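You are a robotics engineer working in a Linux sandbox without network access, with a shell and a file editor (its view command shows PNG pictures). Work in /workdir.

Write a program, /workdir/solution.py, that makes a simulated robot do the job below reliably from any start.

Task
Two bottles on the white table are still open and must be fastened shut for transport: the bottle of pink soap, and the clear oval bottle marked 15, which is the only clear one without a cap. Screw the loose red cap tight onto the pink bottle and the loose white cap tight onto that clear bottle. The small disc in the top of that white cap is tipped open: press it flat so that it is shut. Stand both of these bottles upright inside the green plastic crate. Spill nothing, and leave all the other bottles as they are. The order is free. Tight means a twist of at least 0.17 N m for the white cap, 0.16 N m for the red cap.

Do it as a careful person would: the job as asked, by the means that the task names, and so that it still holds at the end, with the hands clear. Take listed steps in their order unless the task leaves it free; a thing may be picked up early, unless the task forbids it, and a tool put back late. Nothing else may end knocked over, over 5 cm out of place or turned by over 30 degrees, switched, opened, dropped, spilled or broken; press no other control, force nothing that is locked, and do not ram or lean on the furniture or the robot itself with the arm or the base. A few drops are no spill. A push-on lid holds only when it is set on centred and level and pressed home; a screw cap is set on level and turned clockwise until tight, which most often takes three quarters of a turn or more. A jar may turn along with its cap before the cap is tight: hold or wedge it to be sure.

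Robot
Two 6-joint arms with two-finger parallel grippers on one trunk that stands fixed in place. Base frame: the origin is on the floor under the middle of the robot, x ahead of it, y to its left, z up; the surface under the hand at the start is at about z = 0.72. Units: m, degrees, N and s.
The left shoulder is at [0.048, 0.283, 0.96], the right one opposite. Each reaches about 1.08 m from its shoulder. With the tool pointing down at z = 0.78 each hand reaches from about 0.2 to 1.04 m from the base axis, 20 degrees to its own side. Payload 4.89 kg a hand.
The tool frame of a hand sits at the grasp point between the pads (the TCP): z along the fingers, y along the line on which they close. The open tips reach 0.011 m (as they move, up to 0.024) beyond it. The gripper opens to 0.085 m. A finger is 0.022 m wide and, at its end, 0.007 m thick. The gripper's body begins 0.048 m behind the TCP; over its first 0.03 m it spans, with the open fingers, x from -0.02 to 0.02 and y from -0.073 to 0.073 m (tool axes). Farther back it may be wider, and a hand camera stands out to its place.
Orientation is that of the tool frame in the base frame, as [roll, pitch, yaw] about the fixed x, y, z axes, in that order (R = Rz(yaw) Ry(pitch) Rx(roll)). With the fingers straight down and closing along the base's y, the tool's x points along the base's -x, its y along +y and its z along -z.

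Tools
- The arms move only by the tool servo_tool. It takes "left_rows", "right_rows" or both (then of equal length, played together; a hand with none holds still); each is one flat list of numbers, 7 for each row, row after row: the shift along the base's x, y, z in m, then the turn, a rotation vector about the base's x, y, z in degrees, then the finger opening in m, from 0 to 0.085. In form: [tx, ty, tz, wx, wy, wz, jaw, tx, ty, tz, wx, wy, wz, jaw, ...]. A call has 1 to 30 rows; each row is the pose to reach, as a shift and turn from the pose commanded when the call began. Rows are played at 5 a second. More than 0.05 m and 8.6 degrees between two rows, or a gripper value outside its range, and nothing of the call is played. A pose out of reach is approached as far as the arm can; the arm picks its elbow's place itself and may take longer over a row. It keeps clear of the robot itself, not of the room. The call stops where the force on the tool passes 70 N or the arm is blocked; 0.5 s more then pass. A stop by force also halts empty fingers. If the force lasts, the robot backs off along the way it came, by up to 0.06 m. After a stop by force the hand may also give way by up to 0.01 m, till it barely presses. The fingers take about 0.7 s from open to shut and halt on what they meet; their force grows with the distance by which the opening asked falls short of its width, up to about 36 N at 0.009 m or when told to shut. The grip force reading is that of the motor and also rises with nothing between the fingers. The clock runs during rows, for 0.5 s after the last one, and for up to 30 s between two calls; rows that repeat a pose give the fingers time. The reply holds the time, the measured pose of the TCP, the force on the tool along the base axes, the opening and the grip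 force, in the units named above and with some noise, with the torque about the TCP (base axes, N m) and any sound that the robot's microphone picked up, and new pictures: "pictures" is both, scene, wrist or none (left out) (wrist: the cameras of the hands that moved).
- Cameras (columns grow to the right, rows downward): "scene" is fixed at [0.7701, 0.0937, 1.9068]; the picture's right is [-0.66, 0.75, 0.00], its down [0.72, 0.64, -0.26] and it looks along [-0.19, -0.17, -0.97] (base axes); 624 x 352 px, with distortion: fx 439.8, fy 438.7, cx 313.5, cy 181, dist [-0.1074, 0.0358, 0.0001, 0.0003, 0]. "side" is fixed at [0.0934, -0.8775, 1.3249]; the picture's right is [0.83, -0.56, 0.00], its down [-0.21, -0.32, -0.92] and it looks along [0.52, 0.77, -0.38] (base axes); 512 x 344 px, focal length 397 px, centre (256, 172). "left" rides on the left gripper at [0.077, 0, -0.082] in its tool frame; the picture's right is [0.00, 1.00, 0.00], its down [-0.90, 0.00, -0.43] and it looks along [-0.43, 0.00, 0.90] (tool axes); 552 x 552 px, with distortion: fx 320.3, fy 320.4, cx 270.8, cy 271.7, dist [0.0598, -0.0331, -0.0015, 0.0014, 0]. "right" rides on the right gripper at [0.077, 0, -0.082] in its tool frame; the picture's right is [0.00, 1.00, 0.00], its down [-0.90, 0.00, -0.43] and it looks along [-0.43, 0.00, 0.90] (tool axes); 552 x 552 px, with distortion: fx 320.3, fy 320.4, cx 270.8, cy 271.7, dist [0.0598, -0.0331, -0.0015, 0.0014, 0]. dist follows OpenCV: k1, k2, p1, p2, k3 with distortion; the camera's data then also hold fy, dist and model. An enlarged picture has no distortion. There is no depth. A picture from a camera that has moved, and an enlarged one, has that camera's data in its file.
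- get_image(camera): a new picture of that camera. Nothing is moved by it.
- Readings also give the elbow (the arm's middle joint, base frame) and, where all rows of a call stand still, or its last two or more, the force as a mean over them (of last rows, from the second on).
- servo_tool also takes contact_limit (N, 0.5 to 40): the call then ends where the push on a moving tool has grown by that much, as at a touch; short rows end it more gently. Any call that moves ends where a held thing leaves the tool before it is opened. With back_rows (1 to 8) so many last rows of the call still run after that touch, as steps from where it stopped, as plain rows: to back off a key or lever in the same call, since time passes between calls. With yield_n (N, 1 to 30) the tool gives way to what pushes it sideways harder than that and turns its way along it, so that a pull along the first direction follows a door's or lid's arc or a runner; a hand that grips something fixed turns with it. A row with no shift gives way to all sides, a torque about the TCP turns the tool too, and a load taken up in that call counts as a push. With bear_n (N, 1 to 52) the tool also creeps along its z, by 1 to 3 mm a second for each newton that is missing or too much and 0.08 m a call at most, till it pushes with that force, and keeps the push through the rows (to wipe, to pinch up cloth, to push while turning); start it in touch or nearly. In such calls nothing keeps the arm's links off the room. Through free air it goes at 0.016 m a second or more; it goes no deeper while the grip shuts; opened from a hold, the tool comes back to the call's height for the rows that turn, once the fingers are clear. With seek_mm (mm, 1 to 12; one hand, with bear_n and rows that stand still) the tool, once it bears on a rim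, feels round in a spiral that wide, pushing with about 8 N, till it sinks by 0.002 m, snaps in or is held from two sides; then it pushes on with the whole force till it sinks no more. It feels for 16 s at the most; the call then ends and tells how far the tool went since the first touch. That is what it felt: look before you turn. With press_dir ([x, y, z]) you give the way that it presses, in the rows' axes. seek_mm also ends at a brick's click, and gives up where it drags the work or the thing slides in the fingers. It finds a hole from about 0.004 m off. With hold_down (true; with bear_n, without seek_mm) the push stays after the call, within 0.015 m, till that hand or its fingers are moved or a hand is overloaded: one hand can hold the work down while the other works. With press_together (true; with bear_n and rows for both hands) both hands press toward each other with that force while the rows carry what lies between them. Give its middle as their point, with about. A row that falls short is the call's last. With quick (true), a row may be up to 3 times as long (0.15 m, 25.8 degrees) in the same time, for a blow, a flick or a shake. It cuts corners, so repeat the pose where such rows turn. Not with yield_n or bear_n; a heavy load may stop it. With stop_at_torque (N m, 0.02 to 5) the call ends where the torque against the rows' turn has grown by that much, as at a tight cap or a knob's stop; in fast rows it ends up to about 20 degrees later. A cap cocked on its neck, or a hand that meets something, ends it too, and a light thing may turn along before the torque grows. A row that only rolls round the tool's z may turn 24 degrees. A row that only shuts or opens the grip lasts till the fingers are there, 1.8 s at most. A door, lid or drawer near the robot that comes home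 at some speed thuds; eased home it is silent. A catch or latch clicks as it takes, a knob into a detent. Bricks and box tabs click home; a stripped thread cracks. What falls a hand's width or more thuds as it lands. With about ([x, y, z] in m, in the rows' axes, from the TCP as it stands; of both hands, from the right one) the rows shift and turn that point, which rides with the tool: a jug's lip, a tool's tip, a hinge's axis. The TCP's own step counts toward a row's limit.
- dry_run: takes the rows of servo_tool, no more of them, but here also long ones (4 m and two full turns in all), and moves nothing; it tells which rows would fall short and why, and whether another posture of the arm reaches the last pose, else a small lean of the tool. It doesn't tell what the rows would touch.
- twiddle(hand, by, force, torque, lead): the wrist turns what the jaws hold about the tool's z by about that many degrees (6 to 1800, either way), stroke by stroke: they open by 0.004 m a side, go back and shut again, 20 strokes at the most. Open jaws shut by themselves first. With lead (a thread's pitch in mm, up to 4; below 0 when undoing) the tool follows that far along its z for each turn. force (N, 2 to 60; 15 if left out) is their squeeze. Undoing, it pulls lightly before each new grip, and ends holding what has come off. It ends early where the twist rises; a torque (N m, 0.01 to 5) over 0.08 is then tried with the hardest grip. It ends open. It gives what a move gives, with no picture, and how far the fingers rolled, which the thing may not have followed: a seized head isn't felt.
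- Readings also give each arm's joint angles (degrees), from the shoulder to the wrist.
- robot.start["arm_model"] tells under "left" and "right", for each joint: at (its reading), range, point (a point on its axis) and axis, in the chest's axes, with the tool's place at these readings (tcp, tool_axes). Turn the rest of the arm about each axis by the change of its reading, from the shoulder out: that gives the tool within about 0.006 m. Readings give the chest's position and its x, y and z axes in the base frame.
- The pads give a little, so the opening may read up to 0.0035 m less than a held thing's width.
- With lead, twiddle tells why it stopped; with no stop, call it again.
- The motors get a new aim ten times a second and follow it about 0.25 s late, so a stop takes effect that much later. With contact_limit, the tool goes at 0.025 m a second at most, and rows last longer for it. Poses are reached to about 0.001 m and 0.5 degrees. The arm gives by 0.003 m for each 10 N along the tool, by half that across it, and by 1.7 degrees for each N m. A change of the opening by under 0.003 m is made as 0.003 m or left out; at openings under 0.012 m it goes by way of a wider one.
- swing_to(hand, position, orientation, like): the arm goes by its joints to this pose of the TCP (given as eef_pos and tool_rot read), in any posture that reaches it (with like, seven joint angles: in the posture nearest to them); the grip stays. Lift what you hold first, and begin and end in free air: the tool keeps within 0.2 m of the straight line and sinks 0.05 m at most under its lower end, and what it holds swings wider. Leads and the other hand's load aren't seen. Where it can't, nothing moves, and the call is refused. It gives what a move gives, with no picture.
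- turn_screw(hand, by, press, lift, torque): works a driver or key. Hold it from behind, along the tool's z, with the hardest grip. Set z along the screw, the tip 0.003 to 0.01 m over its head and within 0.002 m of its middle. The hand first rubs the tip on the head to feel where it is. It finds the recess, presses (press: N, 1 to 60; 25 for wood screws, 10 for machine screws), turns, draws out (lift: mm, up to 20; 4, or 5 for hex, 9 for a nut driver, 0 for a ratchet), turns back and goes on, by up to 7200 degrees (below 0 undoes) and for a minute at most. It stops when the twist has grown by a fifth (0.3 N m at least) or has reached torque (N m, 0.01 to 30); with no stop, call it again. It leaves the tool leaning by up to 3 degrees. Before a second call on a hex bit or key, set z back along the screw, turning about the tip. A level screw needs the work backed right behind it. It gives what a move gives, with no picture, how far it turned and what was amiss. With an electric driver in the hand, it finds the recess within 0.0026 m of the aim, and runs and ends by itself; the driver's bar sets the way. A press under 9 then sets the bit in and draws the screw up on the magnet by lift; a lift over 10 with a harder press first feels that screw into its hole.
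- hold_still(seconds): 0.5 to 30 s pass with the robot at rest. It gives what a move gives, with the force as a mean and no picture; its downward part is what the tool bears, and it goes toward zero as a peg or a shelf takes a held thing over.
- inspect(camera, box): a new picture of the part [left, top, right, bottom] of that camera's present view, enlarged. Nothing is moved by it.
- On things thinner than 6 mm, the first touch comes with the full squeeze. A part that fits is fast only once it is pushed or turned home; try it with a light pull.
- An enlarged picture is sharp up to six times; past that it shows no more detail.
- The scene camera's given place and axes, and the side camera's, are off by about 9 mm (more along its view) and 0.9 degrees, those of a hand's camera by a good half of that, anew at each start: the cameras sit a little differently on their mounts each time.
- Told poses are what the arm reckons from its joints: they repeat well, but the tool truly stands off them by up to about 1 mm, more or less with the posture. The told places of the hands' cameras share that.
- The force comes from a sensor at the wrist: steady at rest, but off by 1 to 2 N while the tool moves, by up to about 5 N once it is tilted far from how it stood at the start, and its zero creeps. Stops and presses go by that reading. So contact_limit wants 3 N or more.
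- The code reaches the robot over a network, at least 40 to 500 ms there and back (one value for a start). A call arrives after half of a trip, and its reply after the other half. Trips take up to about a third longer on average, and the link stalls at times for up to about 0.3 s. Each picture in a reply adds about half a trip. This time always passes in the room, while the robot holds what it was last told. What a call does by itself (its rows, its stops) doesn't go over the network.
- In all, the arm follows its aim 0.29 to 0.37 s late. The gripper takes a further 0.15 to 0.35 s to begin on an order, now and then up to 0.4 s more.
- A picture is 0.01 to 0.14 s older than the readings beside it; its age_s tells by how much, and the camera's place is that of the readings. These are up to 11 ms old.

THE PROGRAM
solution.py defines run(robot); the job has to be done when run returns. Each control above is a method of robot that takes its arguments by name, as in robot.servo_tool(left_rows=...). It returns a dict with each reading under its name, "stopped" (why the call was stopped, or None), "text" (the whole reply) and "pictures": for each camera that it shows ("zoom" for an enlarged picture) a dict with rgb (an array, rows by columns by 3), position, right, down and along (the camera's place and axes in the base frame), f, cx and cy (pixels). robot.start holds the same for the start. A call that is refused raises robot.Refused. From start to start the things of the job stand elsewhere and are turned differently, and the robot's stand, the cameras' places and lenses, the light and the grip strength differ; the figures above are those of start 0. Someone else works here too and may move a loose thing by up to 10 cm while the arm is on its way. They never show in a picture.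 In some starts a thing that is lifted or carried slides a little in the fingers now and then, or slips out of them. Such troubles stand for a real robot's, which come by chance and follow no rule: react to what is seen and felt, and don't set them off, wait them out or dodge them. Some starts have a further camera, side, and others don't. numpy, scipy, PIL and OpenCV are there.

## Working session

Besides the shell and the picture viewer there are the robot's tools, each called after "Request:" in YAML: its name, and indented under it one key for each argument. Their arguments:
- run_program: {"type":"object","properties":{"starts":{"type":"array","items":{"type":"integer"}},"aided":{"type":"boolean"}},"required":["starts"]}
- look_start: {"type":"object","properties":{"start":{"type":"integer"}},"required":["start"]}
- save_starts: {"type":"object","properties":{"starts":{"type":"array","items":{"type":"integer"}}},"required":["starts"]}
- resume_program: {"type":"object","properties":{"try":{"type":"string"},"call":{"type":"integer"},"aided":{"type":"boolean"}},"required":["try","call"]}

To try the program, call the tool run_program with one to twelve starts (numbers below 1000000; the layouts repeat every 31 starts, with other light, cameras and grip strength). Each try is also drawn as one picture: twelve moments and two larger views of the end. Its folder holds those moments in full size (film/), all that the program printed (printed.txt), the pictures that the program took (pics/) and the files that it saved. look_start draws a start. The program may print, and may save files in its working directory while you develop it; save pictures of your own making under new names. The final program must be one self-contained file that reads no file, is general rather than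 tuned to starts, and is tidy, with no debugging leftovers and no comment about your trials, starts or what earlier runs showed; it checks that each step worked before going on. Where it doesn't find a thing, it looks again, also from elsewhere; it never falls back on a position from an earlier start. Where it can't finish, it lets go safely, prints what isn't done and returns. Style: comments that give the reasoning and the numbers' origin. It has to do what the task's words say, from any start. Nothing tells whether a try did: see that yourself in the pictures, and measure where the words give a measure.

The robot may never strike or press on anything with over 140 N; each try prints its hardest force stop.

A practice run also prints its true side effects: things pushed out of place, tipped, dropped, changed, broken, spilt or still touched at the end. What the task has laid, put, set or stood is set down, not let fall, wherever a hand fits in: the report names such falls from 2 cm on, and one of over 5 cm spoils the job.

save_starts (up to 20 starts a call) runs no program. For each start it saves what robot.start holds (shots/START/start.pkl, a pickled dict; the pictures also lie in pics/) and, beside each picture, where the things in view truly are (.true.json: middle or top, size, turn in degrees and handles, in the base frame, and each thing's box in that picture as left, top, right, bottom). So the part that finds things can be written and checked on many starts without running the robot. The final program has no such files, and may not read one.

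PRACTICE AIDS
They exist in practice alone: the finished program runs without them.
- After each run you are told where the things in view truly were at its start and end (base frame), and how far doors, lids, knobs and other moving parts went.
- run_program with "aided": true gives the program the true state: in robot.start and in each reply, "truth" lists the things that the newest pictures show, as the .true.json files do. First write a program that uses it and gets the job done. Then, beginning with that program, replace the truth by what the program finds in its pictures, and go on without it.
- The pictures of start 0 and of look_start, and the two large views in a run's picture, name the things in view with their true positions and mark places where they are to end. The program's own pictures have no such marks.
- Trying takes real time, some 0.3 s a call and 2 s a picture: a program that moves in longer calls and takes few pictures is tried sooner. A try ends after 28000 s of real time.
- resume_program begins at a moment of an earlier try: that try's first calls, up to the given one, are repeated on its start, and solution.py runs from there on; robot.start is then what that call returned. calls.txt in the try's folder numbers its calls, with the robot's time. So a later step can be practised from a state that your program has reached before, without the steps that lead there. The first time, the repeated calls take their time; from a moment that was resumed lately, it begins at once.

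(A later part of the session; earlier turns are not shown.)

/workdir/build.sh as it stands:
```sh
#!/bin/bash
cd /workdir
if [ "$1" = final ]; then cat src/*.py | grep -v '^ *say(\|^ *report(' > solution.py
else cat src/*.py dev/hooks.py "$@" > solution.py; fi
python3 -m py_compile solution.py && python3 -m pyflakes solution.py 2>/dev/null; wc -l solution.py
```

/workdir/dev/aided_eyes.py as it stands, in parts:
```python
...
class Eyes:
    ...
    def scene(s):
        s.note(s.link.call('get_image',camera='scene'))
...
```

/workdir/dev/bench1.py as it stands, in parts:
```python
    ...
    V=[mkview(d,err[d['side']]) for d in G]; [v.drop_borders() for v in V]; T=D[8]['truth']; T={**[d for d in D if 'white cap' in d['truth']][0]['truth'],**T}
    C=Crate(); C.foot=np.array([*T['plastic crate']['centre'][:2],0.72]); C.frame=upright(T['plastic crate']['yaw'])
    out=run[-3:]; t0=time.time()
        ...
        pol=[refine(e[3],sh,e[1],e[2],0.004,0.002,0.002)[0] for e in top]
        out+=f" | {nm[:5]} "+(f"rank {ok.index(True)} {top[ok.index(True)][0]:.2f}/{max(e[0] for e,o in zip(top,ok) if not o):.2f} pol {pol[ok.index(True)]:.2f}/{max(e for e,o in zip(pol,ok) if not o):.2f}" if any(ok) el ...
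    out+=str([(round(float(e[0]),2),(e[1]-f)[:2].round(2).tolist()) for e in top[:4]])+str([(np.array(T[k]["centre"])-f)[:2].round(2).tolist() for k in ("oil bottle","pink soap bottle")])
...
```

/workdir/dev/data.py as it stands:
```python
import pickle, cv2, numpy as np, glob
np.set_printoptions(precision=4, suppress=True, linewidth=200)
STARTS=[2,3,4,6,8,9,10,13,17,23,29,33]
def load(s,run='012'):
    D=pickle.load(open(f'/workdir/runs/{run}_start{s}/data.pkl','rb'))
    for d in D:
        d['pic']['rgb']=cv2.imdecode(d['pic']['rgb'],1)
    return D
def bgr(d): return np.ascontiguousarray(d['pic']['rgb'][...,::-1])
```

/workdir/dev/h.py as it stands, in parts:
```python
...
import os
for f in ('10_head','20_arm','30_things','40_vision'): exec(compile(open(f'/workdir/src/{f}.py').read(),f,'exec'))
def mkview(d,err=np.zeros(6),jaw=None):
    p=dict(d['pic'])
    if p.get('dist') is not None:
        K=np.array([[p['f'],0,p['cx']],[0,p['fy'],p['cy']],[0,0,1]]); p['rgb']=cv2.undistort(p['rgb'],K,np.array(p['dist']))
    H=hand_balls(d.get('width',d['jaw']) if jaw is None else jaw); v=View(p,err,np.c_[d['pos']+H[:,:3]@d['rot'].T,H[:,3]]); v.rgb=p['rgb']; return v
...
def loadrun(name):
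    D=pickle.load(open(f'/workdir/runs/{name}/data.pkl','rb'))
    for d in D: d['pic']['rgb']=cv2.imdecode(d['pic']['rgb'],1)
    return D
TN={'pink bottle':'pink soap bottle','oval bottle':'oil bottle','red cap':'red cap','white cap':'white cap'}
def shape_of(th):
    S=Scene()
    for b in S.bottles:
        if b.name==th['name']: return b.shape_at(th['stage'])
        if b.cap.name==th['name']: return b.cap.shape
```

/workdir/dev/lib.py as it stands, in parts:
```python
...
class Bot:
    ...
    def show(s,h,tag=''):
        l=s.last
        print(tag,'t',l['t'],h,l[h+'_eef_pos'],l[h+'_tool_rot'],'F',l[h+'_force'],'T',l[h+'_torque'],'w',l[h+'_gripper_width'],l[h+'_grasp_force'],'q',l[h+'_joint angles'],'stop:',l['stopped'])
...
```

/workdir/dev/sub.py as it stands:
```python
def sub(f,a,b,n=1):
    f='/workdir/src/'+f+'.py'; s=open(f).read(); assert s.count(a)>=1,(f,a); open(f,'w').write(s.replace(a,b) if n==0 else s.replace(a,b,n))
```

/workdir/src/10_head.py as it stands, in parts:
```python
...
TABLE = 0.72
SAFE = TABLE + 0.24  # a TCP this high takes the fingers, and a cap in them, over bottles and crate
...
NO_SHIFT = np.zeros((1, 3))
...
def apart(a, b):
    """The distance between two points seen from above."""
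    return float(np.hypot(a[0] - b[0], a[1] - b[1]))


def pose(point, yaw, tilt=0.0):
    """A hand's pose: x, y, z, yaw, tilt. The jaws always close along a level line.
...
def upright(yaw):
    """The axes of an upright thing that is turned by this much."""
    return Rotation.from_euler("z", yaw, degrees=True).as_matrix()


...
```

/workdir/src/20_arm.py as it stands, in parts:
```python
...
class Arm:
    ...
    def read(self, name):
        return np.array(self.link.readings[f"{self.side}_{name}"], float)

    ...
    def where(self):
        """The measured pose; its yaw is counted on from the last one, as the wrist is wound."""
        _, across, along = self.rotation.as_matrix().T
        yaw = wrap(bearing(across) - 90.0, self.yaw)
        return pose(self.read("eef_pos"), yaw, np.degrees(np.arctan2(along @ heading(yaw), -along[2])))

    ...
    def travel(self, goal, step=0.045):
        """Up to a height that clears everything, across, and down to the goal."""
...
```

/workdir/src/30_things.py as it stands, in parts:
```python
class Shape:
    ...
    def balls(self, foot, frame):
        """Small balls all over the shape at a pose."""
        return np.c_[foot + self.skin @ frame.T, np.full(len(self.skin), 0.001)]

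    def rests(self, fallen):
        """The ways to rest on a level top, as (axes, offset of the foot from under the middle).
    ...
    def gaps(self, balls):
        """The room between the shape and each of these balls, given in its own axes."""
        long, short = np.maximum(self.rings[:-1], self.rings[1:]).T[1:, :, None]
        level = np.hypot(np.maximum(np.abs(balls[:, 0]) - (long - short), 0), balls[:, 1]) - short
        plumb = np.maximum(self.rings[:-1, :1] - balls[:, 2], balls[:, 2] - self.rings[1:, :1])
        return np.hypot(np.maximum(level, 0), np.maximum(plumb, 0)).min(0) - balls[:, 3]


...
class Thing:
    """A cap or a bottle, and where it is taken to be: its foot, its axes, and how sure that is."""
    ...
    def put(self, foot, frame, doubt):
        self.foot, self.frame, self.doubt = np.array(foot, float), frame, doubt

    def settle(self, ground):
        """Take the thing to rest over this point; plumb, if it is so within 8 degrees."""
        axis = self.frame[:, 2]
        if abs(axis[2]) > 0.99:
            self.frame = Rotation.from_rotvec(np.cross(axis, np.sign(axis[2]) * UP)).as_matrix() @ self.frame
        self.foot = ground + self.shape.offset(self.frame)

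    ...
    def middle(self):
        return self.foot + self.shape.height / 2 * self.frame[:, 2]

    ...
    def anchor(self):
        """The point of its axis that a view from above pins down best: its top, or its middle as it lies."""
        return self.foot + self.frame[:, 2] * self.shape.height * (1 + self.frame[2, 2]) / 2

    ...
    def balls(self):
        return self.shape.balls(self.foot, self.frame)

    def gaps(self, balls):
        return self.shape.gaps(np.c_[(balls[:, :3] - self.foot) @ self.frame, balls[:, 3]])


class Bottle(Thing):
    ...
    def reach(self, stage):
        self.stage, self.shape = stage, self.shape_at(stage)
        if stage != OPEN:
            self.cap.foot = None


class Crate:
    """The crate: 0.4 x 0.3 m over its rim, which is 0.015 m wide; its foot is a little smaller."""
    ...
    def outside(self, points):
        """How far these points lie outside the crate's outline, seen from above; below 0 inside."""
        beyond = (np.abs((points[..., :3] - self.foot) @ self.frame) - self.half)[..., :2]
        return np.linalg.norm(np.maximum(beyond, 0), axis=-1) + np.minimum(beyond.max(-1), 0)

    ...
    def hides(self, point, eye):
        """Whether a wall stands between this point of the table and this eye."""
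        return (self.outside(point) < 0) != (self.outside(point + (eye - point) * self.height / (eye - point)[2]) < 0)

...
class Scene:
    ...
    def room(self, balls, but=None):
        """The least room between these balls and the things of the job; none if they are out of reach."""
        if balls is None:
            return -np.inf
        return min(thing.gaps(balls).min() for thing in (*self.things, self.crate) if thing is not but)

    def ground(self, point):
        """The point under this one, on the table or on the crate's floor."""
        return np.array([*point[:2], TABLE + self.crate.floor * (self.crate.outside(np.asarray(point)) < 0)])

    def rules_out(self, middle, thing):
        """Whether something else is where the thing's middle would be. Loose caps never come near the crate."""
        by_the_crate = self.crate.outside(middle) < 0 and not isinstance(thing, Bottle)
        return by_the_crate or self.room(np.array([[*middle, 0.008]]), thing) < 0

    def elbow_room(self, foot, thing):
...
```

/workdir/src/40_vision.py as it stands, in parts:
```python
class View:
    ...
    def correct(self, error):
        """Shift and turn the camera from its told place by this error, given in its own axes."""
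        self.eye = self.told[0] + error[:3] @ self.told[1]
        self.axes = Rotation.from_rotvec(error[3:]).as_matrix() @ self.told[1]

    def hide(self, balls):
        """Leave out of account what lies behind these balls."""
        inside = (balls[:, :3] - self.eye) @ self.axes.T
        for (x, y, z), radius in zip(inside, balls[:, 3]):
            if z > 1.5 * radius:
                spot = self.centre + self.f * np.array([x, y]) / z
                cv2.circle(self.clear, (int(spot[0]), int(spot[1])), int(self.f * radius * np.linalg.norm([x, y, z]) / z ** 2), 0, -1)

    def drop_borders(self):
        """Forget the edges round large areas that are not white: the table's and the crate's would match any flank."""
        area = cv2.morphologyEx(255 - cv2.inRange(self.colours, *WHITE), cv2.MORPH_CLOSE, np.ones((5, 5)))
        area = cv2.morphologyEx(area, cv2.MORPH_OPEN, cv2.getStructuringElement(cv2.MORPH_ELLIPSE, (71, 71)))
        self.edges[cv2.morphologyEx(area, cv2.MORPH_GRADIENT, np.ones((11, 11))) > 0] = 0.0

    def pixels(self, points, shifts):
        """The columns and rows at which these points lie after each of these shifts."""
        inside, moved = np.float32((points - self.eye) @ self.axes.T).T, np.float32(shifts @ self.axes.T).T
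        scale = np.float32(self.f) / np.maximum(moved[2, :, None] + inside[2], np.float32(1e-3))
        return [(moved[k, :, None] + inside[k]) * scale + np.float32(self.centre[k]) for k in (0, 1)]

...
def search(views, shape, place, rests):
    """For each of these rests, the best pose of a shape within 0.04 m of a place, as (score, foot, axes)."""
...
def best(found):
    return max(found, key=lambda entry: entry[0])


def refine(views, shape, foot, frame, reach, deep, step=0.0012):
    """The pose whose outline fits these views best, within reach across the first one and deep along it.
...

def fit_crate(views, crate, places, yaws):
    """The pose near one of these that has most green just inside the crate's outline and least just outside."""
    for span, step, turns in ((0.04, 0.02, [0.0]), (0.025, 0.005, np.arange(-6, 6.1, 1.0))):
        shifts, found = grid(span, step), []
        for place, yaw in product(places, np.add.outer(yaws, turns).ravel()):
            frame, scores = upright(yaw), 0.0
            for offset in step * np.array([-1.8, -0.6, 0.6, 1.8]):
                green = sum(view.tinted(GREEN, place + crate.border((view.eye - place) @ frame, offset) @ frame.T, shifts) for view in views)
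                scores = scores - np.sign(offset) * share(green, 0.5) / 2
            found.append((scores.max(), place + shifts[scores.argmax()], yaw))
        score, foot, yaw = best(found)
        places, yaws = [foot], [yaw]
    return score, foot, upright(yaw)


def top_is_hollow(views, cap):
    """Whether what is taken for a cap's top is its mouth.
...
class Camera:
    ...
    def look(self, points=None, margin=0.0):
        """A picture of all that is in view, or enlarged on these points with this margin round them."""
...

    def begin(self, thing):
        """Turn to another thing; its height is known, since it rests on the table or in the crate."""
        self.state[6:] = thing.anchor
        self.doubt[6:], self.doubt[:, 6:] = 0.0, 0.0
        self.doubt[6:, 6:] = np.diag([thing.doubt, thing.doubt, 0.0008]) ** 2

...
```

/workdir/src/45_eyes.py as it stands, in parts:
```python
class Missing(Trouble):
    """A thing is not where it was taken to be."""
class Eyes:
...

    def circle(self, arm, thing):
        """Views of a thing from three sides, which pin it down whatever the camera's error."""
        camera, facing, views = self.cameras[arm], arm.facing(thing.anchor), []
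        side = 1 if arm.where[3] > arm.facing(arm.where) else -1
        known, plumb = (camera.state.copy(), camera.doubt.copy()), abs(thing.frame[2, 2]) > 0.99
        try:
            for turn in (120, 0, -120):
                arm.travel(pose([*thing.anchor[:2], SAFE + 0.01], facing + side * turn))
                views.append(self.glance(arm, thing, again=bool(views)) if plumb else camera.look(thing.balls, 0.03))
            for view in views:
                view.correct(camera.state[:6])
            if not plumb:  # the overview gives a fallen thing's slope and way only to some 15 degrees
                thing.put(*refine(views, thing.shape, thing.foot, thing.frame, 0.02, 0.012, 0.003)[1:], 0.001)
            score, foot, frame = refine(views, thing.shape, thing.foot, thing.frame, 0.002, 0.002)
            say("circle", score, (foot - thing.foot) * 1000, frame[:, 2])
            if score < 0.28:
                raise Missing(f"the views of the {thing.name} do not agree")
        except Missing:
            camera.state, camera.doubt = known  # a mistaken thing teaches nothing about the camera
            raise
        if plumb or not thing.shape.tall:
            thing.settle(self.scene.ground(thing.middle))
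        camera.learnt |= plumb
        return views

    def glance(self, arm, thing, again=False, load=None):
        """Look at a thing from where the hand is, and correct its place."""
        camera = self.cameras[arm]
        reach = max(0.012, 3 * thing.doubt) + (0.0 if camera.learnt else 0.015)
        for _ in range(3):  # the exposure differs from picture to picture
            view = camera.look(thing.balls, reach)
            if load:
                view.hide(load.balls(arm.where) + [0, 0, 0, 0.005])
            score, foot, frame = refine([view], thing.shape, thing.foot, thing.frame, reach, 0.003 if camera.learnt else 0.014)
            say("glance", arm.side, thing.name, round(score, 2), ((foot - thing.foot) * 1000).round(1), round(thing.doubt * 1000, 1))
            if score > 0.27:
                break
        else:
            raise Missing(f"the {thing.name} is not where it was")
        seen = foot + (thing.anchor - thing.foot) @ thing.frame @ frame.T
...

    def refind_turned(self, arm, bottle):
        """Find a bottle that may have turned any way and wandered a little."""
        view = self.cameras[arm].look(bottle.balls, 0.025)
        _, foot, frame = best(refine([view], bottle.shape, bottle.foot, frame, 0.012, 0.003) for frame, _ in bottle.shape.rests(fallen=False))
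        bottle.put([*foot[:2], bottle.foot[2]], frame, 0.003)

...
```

View /workdir/dev/m1.png

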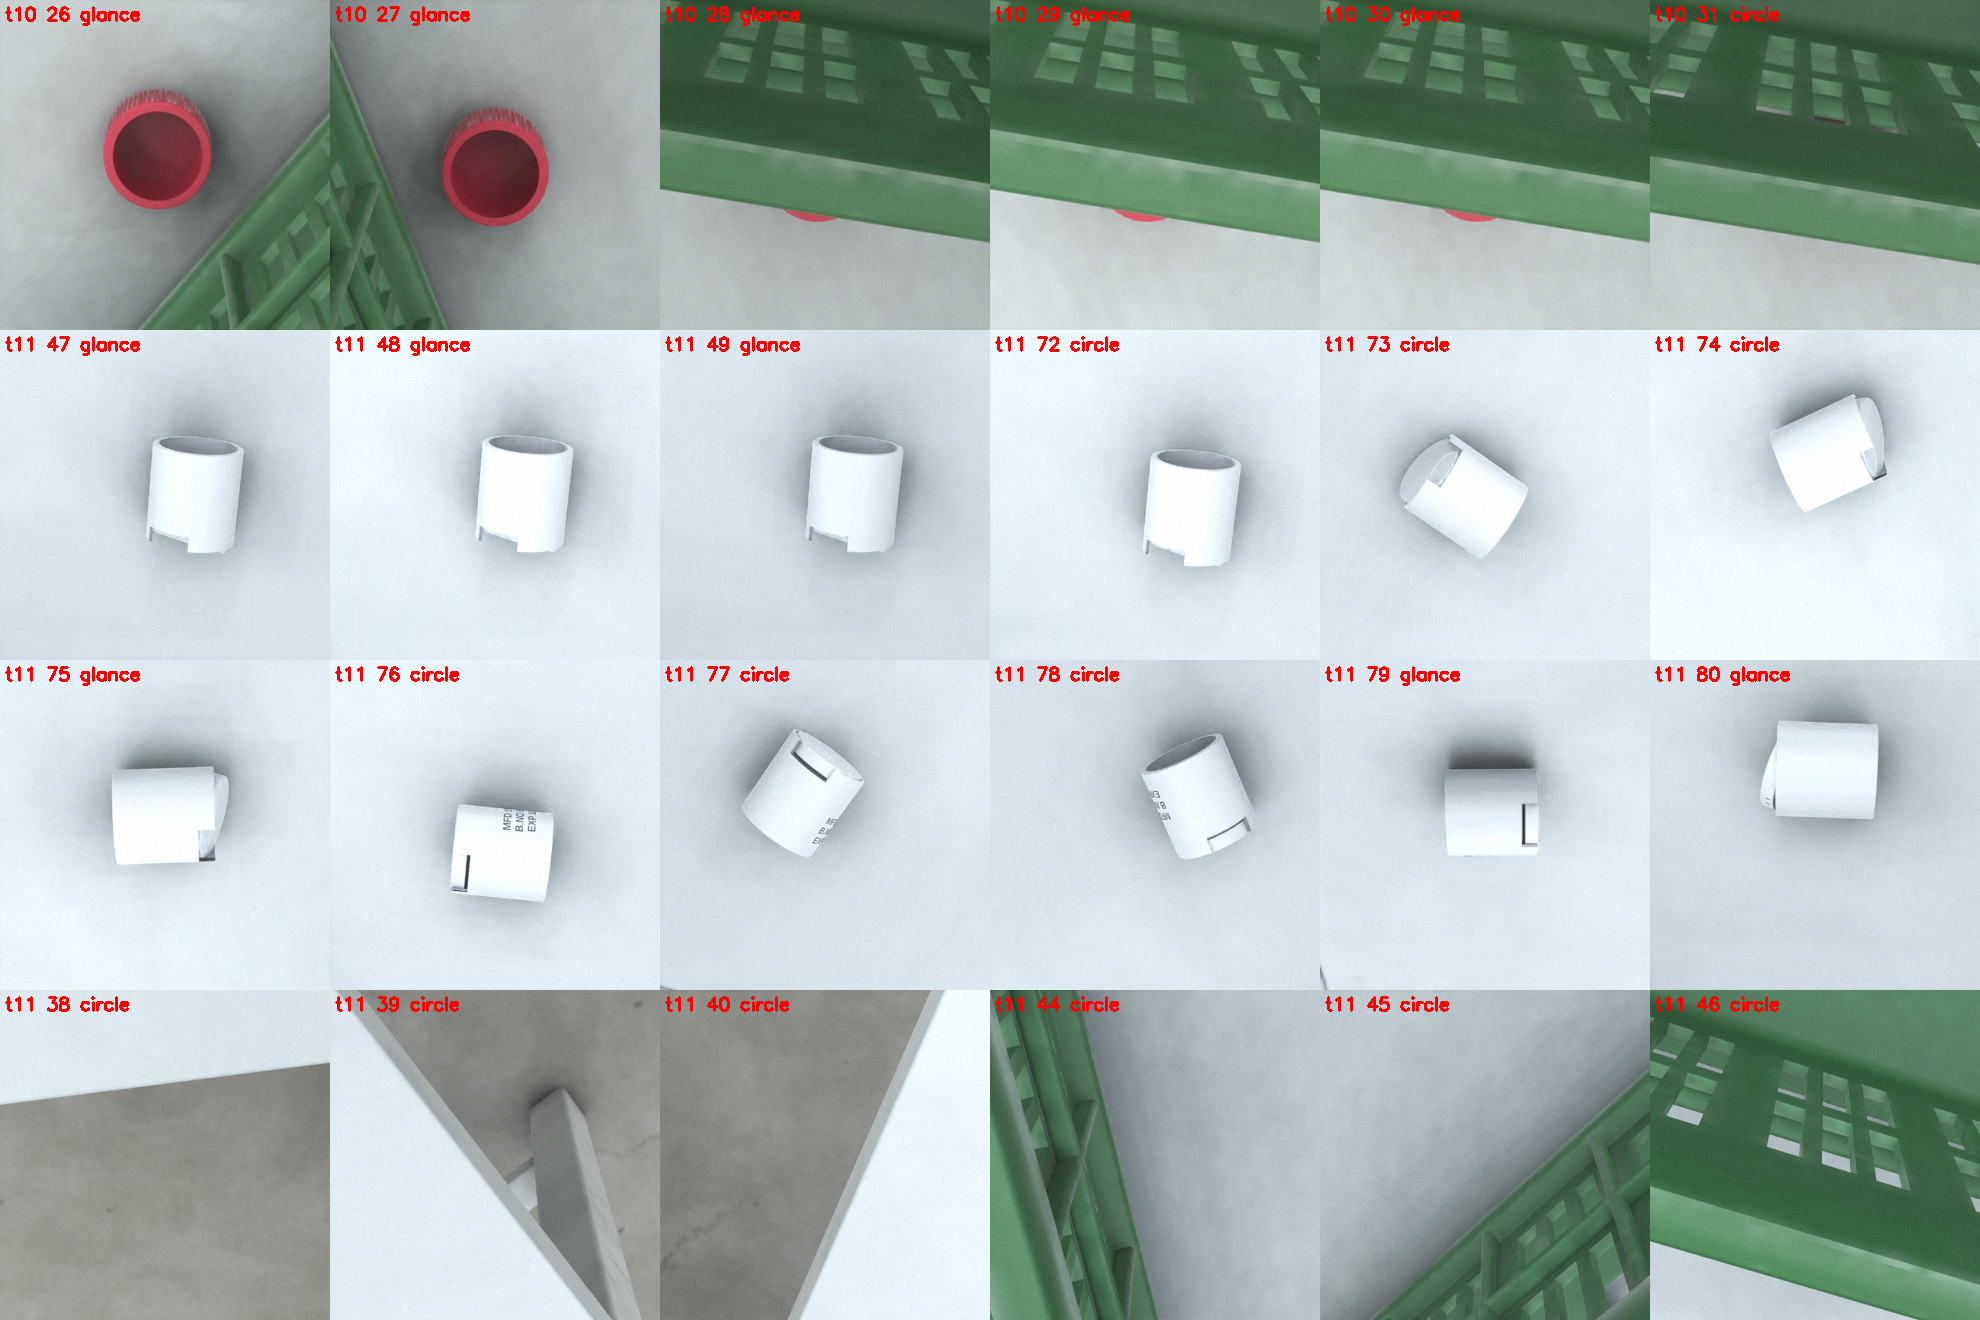

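```bash
cd /workdir/dev; python3 - <<'E'
from sub import sub
s=open('/workdir/src/45_eyes.py').read()
a=s.index('    def circle(self'); b=s.index('    def refind_turned')
s=s[:a]+'''    def circle(self, arm, thing):
        """Views of a thing from three sides, which pin it down whatever the camera's error."""
        camera, facing, views = self.cameras[arm], arm.facing(thing.anchor), []
        side = 1 if arm.where[3] > arm.facing(arm.where) else -1
        for turn in (120, 0, -120):
            arm.travel(pose([*thing.anchor[:2], SAFE + 0.01], facing + side * turn))
            views.append(camera.look(thing.balls, camera.reach(thing)))
        views = [view for view in views if not self.scene.crate.hides(thing.middle, view.eye)] or views
        if self.surveys > 1 and camera.learnt:  # the overview tells only roughly how a fallen thing rests
            find_rest(views, thing, self.scene.ground(thing.middle))
        known, plumb = (camera.state.copy(), camera.doubt.copy()), abs(thing.frame[2, 2]) > 0.99
        if plumb:
            seen = False
            for view in views:
                seen |= camera.take_in(view, thing, again=seen)
        for view in views:
            view.correct(camera.state[:6])
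        score = refine(views, thing.shape, thing.foot, thing.frame, 0.002, 0.002)[0]
        say("circle", score, thing.foot, thing.frame[:, 2])
        if score < 0.28:
            camera.state, camera.doubt = known  # a mistaken thing teaches nothing about the camera
            raise Missing(f"the {thing.name} is not where it was")
        if plumb:
            thing.settle(self.scene.ground(thing.middle))
            camera.learnt = True
        return views

    def glance(self, arm, thing, load=None):
        """Look at a thing from where the hand is, and correct its place."""
        camera = self.cameras[arm]
        for _ in range(3):  # grain and exposure differ from picture to picture
            view = camera.look(thing.balls, camera.reach(thing))
            if load:
                view.hide(load.balls(arm.where) + [0, 0, 0, 0.005])
            if camera.take_in(view, thing):
                return
        raise Missing(f"the {thing.name} is not where it was")

'''+s[b:]
open('/workdir/src/45_eyes.py','w').write(s)
s=open('/workdir/src/40_vision.py').read()
a=s.index('    def begin(self')
s=s[:a]+'''    def reach(self, thing):
        """How far from its supposed place a thing may show."""
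        return max(0.012, 3 * thing.doubt) + (0.0 if self.learnt else 0.015)

    def take_in(self, view, thing, again=False):
        """Correct the thing's place, and the camera's, by this view; tells whether it shows the thing."""
        view.correct(self.state[:6])
        score, foot, frame = refine([view], thing.shape, thing.foot, thing.frame, self.reach(thing), 0.003 if self.learnt else 0.014)
        say("glance", self.arm.side, thing.name, round(score, 2), ((foot - thing.foot) * 1000).round(1), round(thing.doubt * 1000, 1))
        if score < 0.27:
            return False
        seen = foot + (thing.anchor - thing.foot) @ thing.frame @ frame.T
        inside = view.axes @ (seen - view.eye)
        aside = np.linalg.norm(np.cross(view.axes @ (seen - thing.anchor), inside)) / np.linalg.norm(inside)
        if self.learnt and aside > 0.002 + 3 * thing.doubt:
            thing.doubt, again = 0.01, False  # it has been nudged, so what was known of it is void
        if not again:  # a new thing's height is known, since it rests on the table or in the crate
            self.state[6:] = thing.anchor
            self.doubt[6:], self.doubt[:, 6:] = 0.0, 0.0
            self.doubt[6:, 6:] = np.diag([thing.doubt, thing.doubt, 0.0008]) ** 2
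        slope = np.hstack([-np.eye(3), -np.cross(np.eye(3), inside), view.axes])
        # A fit is good to about 0.25 mm across the view; its depth comes from the size, to 1.5 %.
        noise = 0.00025 ** 2 * np.eye(3) + 0.015 ** 2 * np.outer(inside, inside)
        gain = self.doubt @ slope.T @ np.linalg.inv(slope @ self.doubt @ slope.T + noise)
        self.state = self.state + gain @ view.axes @ (seen - self.state[6:])
        self.doubt = self.doubt - gain @ slope @ self.doubt
        thing.put([*(foot + self.state[6:] - seen)[:2], thing.foot[2]], frame, np.sqrt(self.doubt[6, 6] + self.doubt[7, 7]))
        return True
'''
open('/workdir/src/40_vision.py','w').write(s)
sub('40_vision','''def fit_crate(''','''def find_rest(views, thing, ground):
    """Fit a thing to close views in whatever way it rests near this point; the dozen likeliest ways are refined."""
    shape = thing.shape
    found = sorted(search(views, shape, ground, shape.rests(fallen=True)), key=lambda entry: -entry[0])[:12]
    if found:
        _, foot, frame = best(refine(views, shape, foot, frame, 0.006, 0.01 * shape.tall + 0.002, 0.002) for _, foot, frame in found)
        thing.put(*refine(views, shape, foot, frame, 0.002, 0.002)[1:], 0.002)
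        if thing.stands or not shape.tall:
            thing.settle(np.array([*thing.middle[:2], ground[2]]))


def fit_crate(''')
sub('30_things','''        """Whether a wall stands between this point of the table and this eye."""
        return (self.outside(point) < 0) != (self.outside(point + (eye - point) * self.height / (eye - point)[2]) < 0)''',
'''        """Whether a wall stands between this point and this eye."""
        at_rim = point + (eye - point) * (TABLE + self.height - point[2]) / (eye - point)[2]
        return (self.outside(point) < 0) != (self.outside(at_rim) < 0)''')
sub('30_things','''        """Whether something else is where the thing's middle would be. Loose caps never come near the crate."""
        by_the_crate = self.crate.outside(middle) < 0 and not isinstance(thing, Bottle)
        return by_the_crate or self.room(np.array([[*middle, 0.008]]), thing) < 0
''','''        """Whether something else is where the thing's middle would be. Loose caps are never over the crate."""
        in_crate = self.crate.outside(middle) < 0 and not isinstance(thing, Bottle)
        return in_crate or self.room(np.array([[*middle, 0.008]]), thing) < 0
''')
E
cd ..; ./build.sh; cd dev; cat > t23.py <<'E'
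# find_rest on recorded close views
from h import *
np.set_printoptions(precision=3,suppress=True,linewidth=200)
def say(*a): pass
for run,ii in eval(sys.argv[1]):
    D=loadrun(run)
    for i in ii:
        V=[mkview(D[k],D[k]['err']) for k in range(i,i+3)]; th=D[i]['thing']; t=Thing(th['name'],shape_of(th)); t.put(th['foot'],th['frame'],0.007)
        t0=time.time(); find_rest(V,t,np.array([*t.middle[:2],0.72+0.012*(t.middle[1]<-0.13 and t.shape.tall)])); s=refine(V,t.shape,t.foot,t.frame,0.002,0.002)[0]
        tr=D[i+2]['truth'].get(TN[th['name']],{})
        print(run,i,th['name'],round(float(s),2),t.middle,t.frame[:,2],'hollow',None if t.shape.tall else top_is_hollow(V,t),tr.get('centre'),tr.get('tilt'),tr.get('yaw'),round(time.time()-t0,1))
E
python3 t23.py "[('022_start11',[72,76,38,44]),('019_start124',[13,25,29,17,21]),('019_start114',[13,29,25,21]),('021_start117',[6,9,13])]"
```

```text
1415 solution.py
022_start11 72 white cap 0.71 [0.716 0.314 0.733] [0.535 0.845 0.   ] hollow True [0.718, 0.316, 0.733] 90 -32.0 0.8
022_start11 76 white cap 0.72 [0.713 0.301 0.733] [-0.835  0.55   0.   ] hollow False [0.716, 0.3, 0.733] 90 56.0 0.8
022_start11 38 white cap 0.27 [0.417 0.592 0.733] [-0.997  0.081  0.   ] hollow False [0.718, 0.316, 0.733] 90 -32.0 1.0
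022_start11 44 white cap 0.17 [ 0.49  -0.25   0.733] [-0.899  0.438  0.   ] hollow False [0.718, 0.316, 0.733] 90 -32.0 0.9
019_start124 13 white cap 0.64 [0.499 0.22  0.733] [0. 0. 1.] hollow False [0.5, 0.22, 0.731] 0 -90.0 0.7
019_start124 25 white cap 0.67 [0.534 0.191 0.733] [-0.139 -0.99   0.   ] hollow True [0.535, 0.189, 0.733] 90 172.0 0.7
019_start124 29 white cap 0.43 [0.541 0.2   0.733] [0. 0. 1.] hollow True [0.542, 0.2, 0.736] 180 -179.0 0.7
019_start124 17 red cap 0.85 [0.509 0.07  0.735] [-0.802 -0.597  0.   ] hollow False [0.51, 0.07, 0.735] 90 -53.0 0.7
019_start124 21 red cap 0.91 [0.509 0.071 0.729] [0. 0. 1.] hollow True [0.511, 0.07, 0.73] 180 -18.0 0.7
019_start114 13 white cap 0.68 [0.499 0.221 0.733] [0. 0. 1.] hollow False [0.5, 0.22, 0.731] 0 -90.0 0.7
019_start114 29 white cap 0.55 [0.508 0.22  0.733] [0. 0. 1.] hollow True [0.51, 0.219, 0.736] 180 -78.0 0.7
019_start114 25 white cap 0.71 [0.509 0.22  0.733] [0.931 0.364 0.   ] hollow True [0.512, 0.219, 0.733] 90 -68.0 0.8
019_start114 21 red cap 0.97 [0.508 0.071 0.729] [0. 0. 1.] hollow True [0.51, 0.069, 0.73] 180 -16.0 0.7
021_start117 6 pink bottle 0.64 [0.548 0.098 0.795] [-0.395  0.023  0.919] hollow None [0.55, 0.098, 0.794] 23 66.0 1.4
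021_start117 9 oval bottle 0.55 [ 0.667 -0.269  0.814] [0. 0. 1.] hollow None [0.666, -0.268, 0.809] 0 -88.0 1.5
021_start117 13 pink bottle 0.7 [0.539 0.101 0.794] [0. 0. 1.] hollow None [0.54, 0.101, 0.792] 0 64.0 1.4
```

```bash
cd /workdir/dev; cat > t24.py <<'E'
from h import *
D=loadrun('022_start11'); idx=[i for i,d in enumerate(D) if d['tag']=='overview'][4:8]; ims=[]
for i in idx:
    d=D[i]; v=mkview(d,d['err']); v.drop_borders(); e=np.clip(np.linalg.norm(v.edges,axis=2)*v.clear*255,0,255).astype(np.uint8)
    im=(v.rgb[...,::-1]*0.7).astype(np.uint8); im[...,2]=np.maximum(im[...,2],e); im=np.ascontiguousarray(im)
    for p in ([0.366,0.638,0.733],[0.44,0.636,0.733],[0.50,-0.30,0.733],[0.44,-0.35,0.733],[0.718,0.316,0.733]):
        c=np.squeeze(v.pixels(np.array([p]),NO_SHIFT)); cv2.circle(im,(int(c[0]),int(c[1])),16,(0,255,0),1)
    ims.append(cv2.resize(im,(700,700)))
cv2.imwrite('m1.png',np.vstack([np.hstack(ims[:2]),np.hstack(ims[2:])]))
E
python3 t24.py
```

```text
(no output)
```

View /workdir/dev/m1.png

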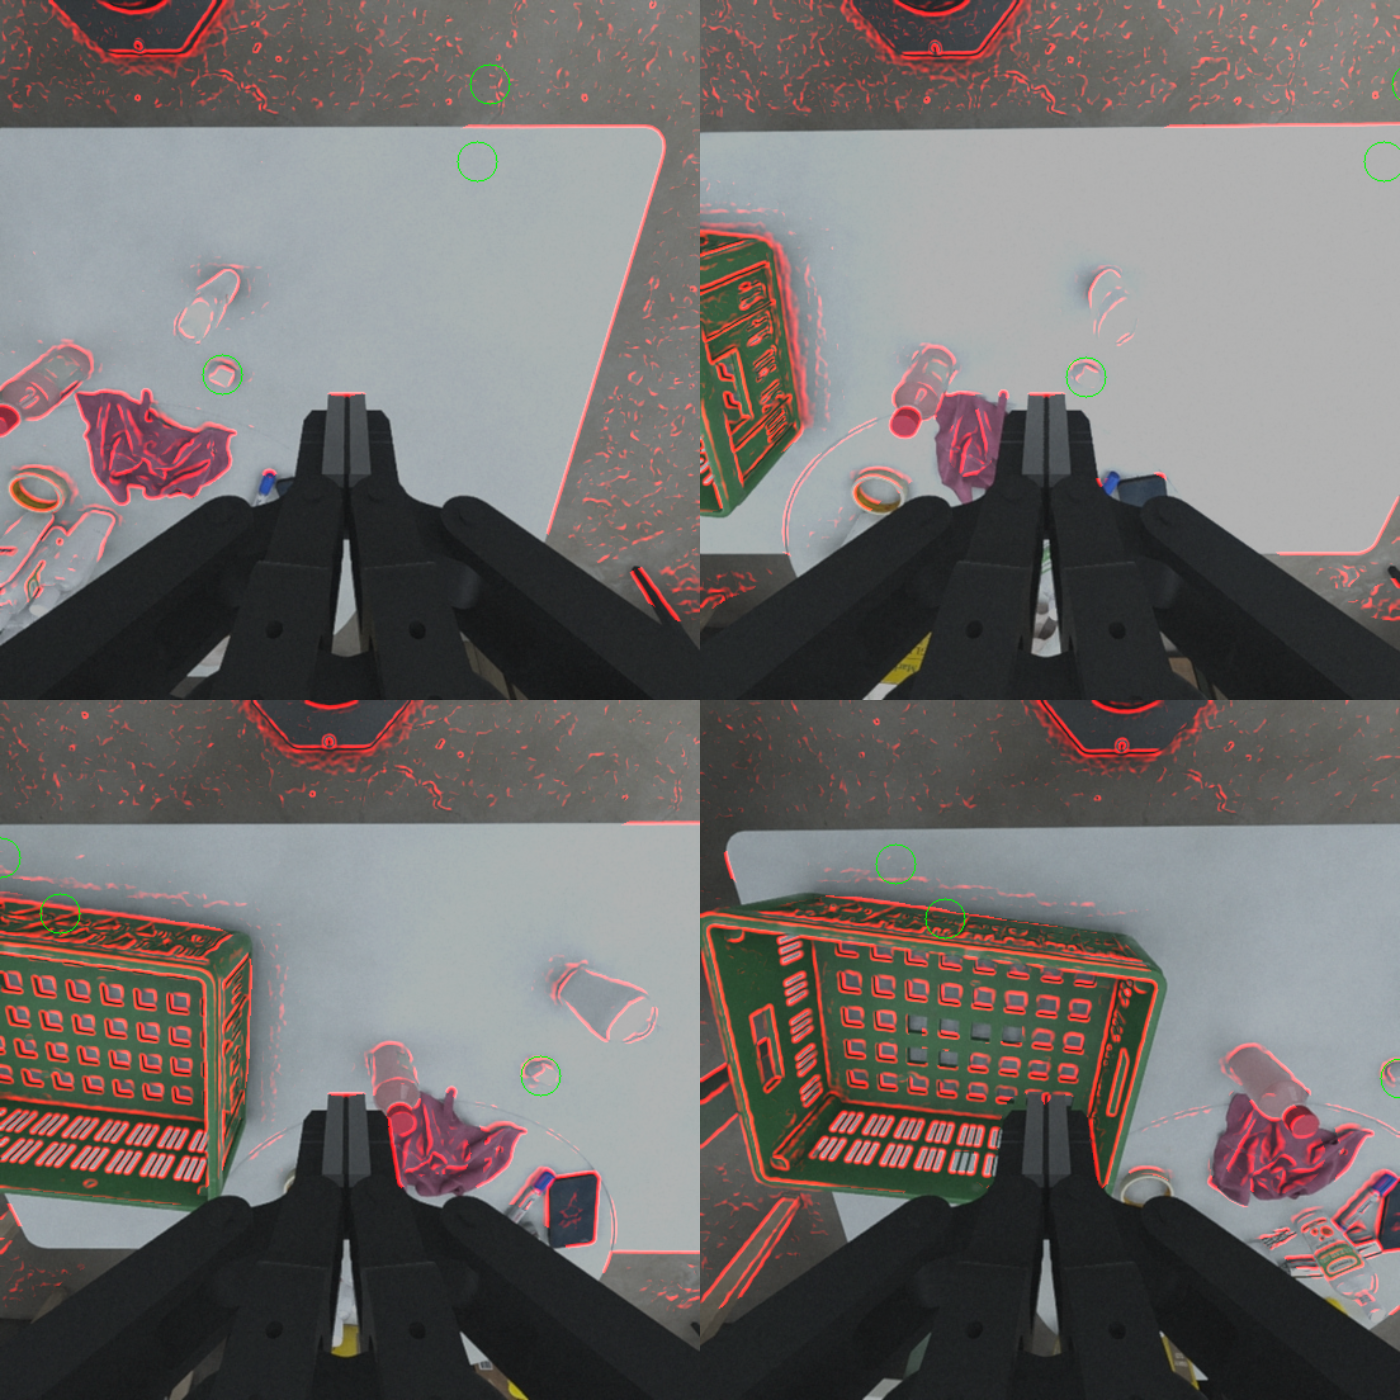

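```bash
cd /workdir/dev; cat > bench2.py <<'E'
# overview benchmark with fallen rests, on every survey recorded in these runs
from h import *
import glob
from itertools import groupby
np.set_printoptions(precision=3,suppress=True,linewidth=200)
mode=sys.argv[1]
def hough(self):
    grey=np.uint8(np.clip(200*self.colours[...,2],0,255))
    lines=cv2.HoughLinesP(cv2.Canny(grey,25,50),1,np.pi/720,80,minLineLength=110,maxLineGap=4)
    for l in [] if lines is None else lines.reshape(-1,2,2): cv2.line(self.edges,tuple(map(int,l[0])),tuple(map(int,l[1])),(0,0),9)
places=[np.array([x, y, TABLE]) for x in np.arange(0.28, 0.82, 0.084) for y in np.arange(-0.63, 0.64, 0.084)]
for run,g,nm,stage,fallen in eval(sys.argv[2]):
    D=loadrun(run); err={s:[d['err'] for d in D if d['side']==s][-1] for s in {d['side'] for d in D}}
    I=[list(x) for k,x in groupby(range(len(D)),lambda i:D[i]['tag']=='overview') if k][g]
    V=[mkview(D[i],err[D[i]['side']]) for i in I]
    for v in V:
        if 'c' in mode: v.drop_borders()
        if 'h' in mode: hough(v)
    T=D[min(I[-1]+9,len(D)-1)]['truth']; T={**[d for d in D if 'white cap' in d['truth']][0]['truth'],**T}
    C=Crate(); C.foot=np.array([*T['plastic crate']['centre'][:2],0.72]); C.frame=upright(T['plastic crate']['yaw'])
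    t0=time.time(); sh=shape_of(dict(name=nm,stage=stage)); f=np.array(T[TN[nm]]['centre']); found=[]; R=sh.rests(fallen)
    for p in places:
        p=p+[0,0,0.012*(C.outside(p)<0)]
        found+=[(s,ft+sh.height/2*fr[:,2]) for s,ft,fr in search([v for v in V if not C.hides(p,v.eye)],sh,p,R)]
    found=[e for e in found if (sh.tall or C.outside(e[1])>0) and C.gaps(np.array([[*e[1],0.008]]))>0]; found.sort(key=lambda e:-e[0]); top=[]
    for e in found:
        if len(top)<12 and all(apart(e[1],o[1])>0.025 for o in top): top.append(e)
    ok=[apart(e[1],f)<0.025 for e in top]
    print(mode,run,nm,T[TN[nm]].get('tilt'),(f"rank {ok.index(True)} {top[ok.index(True)][0]:.2f}/{max(e[0] for e,o in zip(top,ok) if not o):.2f}" if any(ok) else f"none {top[0][0]:.2f}"),[e[1][:2].round(2).tolist() for e,o in zip(top,ok) if not o][:3],round(time.time()-t0),flush=True)
E
L="[('022_start11',1,'white cap',0,True),('022_start11',2,'white cap',0,True),('022_start3',1,'white cap',0,True),('022_start14',1,'white cap',0,True),('022_start17',1,'white cap',0,True),('022_start5',1,'oval bottle',4,True),('022_start8',1,'oval bottle',4,True),('022_start16',1,'oval bottle',4,True),('021_start117',0,'oval bottle',4,True)]+[('018_start%d'%s,0,n,0,False) for s in (113,115,117,119,121,124) for n in ('oval bottle','white cap')]"
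OMP_NUM_THREADS=1 python3 bench2.py c "$L" > /tmp/c.txt & OMP_NUM_THREADS=1 python3 bench2.py h "$L" > /tmp/h.txt; wait; paste -d'\n' /tmp/c.txt /tmp/h.txt
```

```text
c 022_start11 white cap 90 rank 3 0.41/0.50 [[0.39, 0.64], [0.48, -0.3], [0.42, 0.63]] 5
h 022_start11 white cap 90 rank 4 0.41/0.49 [[0.47, -0.52], [0.39, 0.56], [0.39, 0.59]] 5
c 022_start11 white cap 90 rank 0 0.50/0.47 [[0.62, -0.62], [0.41, 0.58], [0.65, 0.39]] 5
h 022_start11 white cap 90 rank 1 0.50/0.51 [[0.42, -0.41], [0.62, -0.62], [0.49, -0.51]] 5
c 022_start3 white cap 90 rank 1 0.49/0.50 [[0.76, 0.49], [0.72, -0.11], [0.46, -0.14]] 4
h 022_start3 white cap 90 rank 2 0.49/0.59 [[0.74, -0.09], [0.76, 0.49], [0.8, -0.23]] 4
c 022_start14 white cap 90 rank 0 0.43/0.32 [[0.7, 0.33], [0.76, -0.13], [0.72, -0.15]] 4
h 022_start14 white cap 90 rank 2 0.43/0.45 [[0.42, 0.64], [0.42, -0.13], [0.78, -0.18]] 4
c 022_start17 white cap 0 rank 0 0.60/0.38 [[0.46, 0.16], [0.46, -0.17], [0.48, -0.11]] 4
h 022_start17 white cap 0 rank 0 0.60/0.44 [[0.42, -0.09], [0.46, 0.16], [0.42, 0.55]] 4
c 022_start5 oval bottle 0 rank 0 0.50/0.32 [[0.41, -0.22], [0.39, -0.42], [0.79, -0.02]] 23
h 022_start5 oval bottle 0 rank 0 0.50/0.28 [[0.79, -0.02], [0.39, -0.42], [0.75, 0.21]] 23
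c 022_start8 oval bottle 87 rank 0 0.59/0.33 [[0.51, 0.19], [0.4, -0.41], [0.37, -0.21]] 20
h 022_start8 oval bottle 87 rank 0 0.56/0.41 [[0.43, -0.42], [0.48, -0.41], [0.51, -0.42]] 21
c 022_start16 oval bottle 87 rank 0 0.47/0.47 [[0.45, -0.01], [0.5, -0.23], [0.62, -0.27]] 24
h 022_start16 oval bottle 87 rank 0 0.48/0.47 [[0.45, -0.01], [0.7, 0.13], [0.82, -0.12]] 24
c 021_start117 oval bottle 0 rank 0 0.28/0.26 [[0.62, -0.19], [0.55, 0.11], [0.81, -0.14]] 23
h 021_start117 oval bottle 0 rank 0 0.63/0.33 [[0.69, -0.25], [0.7, -0.27], [0.55, 0.11]] 23
c 018_start113 oval bottle 0 rank 0 0.29/0.20 [[0.44, 0.02], [0.44, 0.07], [0.44, -0.03]] 1
h 018_start113 oval bottle 0 rank 0 0.29/0.24 [[0.69, -0.17], [0.82, -0.13], [0.44, 0.02]] 1
c 018_start113 white cap 0 rank 0 0.62/0.20 [[0.65, 0.37], [0.72, 0.42], [0.62, 0.03]] 0
h 018_start113 white cap 0 rank 0 0.62/0.21 [[0.7, -0.19], [0.75, -0.26], [0.65, 0.37]] 0
c 018_start115 oval bottle 0 rank 0 0.32/0.19 [[0.43, 0.22], [0.44, 0.06], [0.82, 0.52]] 1
h 018_start115 oval bottle 0 rank 0 0.36/0.24 [[0.37, -0.37], [0.37, -0.41], [0.37, -0.33]] 1
c 018_start115 white cap 0 rank 0 0.56/0.22 [[0.39, 0.27], [0.74, 0.29], [0.39, 0.38]] 0
h 018_start115 white cap 0 rank 0 0.56/0.28 [[0.37, -0.37], [0.37, -0.32], [0.39, 0.27]] 0
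c 018_start117 oval bottle 0 rank 0 0.32/0.21 [[0.66, -0.12], [0.49, -0.36], [0.47, 0.11]] 1
h 018_start117 oval bottle 0 rank 0 0.32/0.29 [[0.42, -0.34], [0.42, 0.12], [0.43, -0.42]] 1
c 018_start117 white cap 0 rank 0 0.52/0.31 [[0.81, -0.15], [0.52, -0.38], [0.54, -0.46]] 0
h 018_start117 white cap 0 rank 0 0.52/0.32 [[0.81, -0.15], [0.42, 0.54], [0.42, 0.59]] 0
c 018_start119 oval bottle 0 rank 0 0.39/0.19 [[0.42, 0.6], [0.82, -0.12], [0.38, 0.65]] 1
h 018_start119 oval bottle 0 rank 0 0.39/0.32 [[0.82, -0.12], [0.52, -0.41], [0.42, -0.41]] 1
c 018_start119 white cap 0 rank 0 0.62/0.25 [[0.52, 0.01], [0.39, 0.62], [0.57, 0.29]] 0
h 018_start119 white cap 0 rank 0 0.62/0.25 [[0.52, 0.01], [0.57, 0.29], [0.42, -0.46]] 0
c 018_start121 oval bottle 0 rank 0 0.35/0.27 [[0.42, -0.14], [0.44, 0.26], [0.42, -0.12]] 1
h 018_start121 oval bottle 0 rank 1 0.35/0.40 [[0.79, -0.01], [0.76, -0.0], [0.71, 0.07]] 1
c 018_start121 white cap 0 rank 0 0.68/0.23 [[0.62, 0.3], [0.69, 0.28], [0.71, 0.11]] 0
h 018_start121 white cap 0 rank 0 0.68/0.31 [[0.52, -0.43], [0.62, 0.3], [0.76, -0.0]] 0
c 018_start124 oval bottle 0 rank 1 0.22/0.22 [[0.5, -0.17], [0.49, -0.38], [0.69, -0.1]] 1
h 018_start124 oval bottle 0 rank 3 0.22/0.27 [[0.48, -0.37], [0.82, -0.04], [0.46, -0.33]] 1
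c 018_start124 white cap 0 rank 1 0.26/0.29 [[0.44, 0.29], [0.74, 0.07], [0.44, -0.35]] 0
h 018_start124 white cap 0 rank 1 0.26/0.29 [[0.44, 0.29], [0.41, -0.17], [0.42, -0.47]] 0
```

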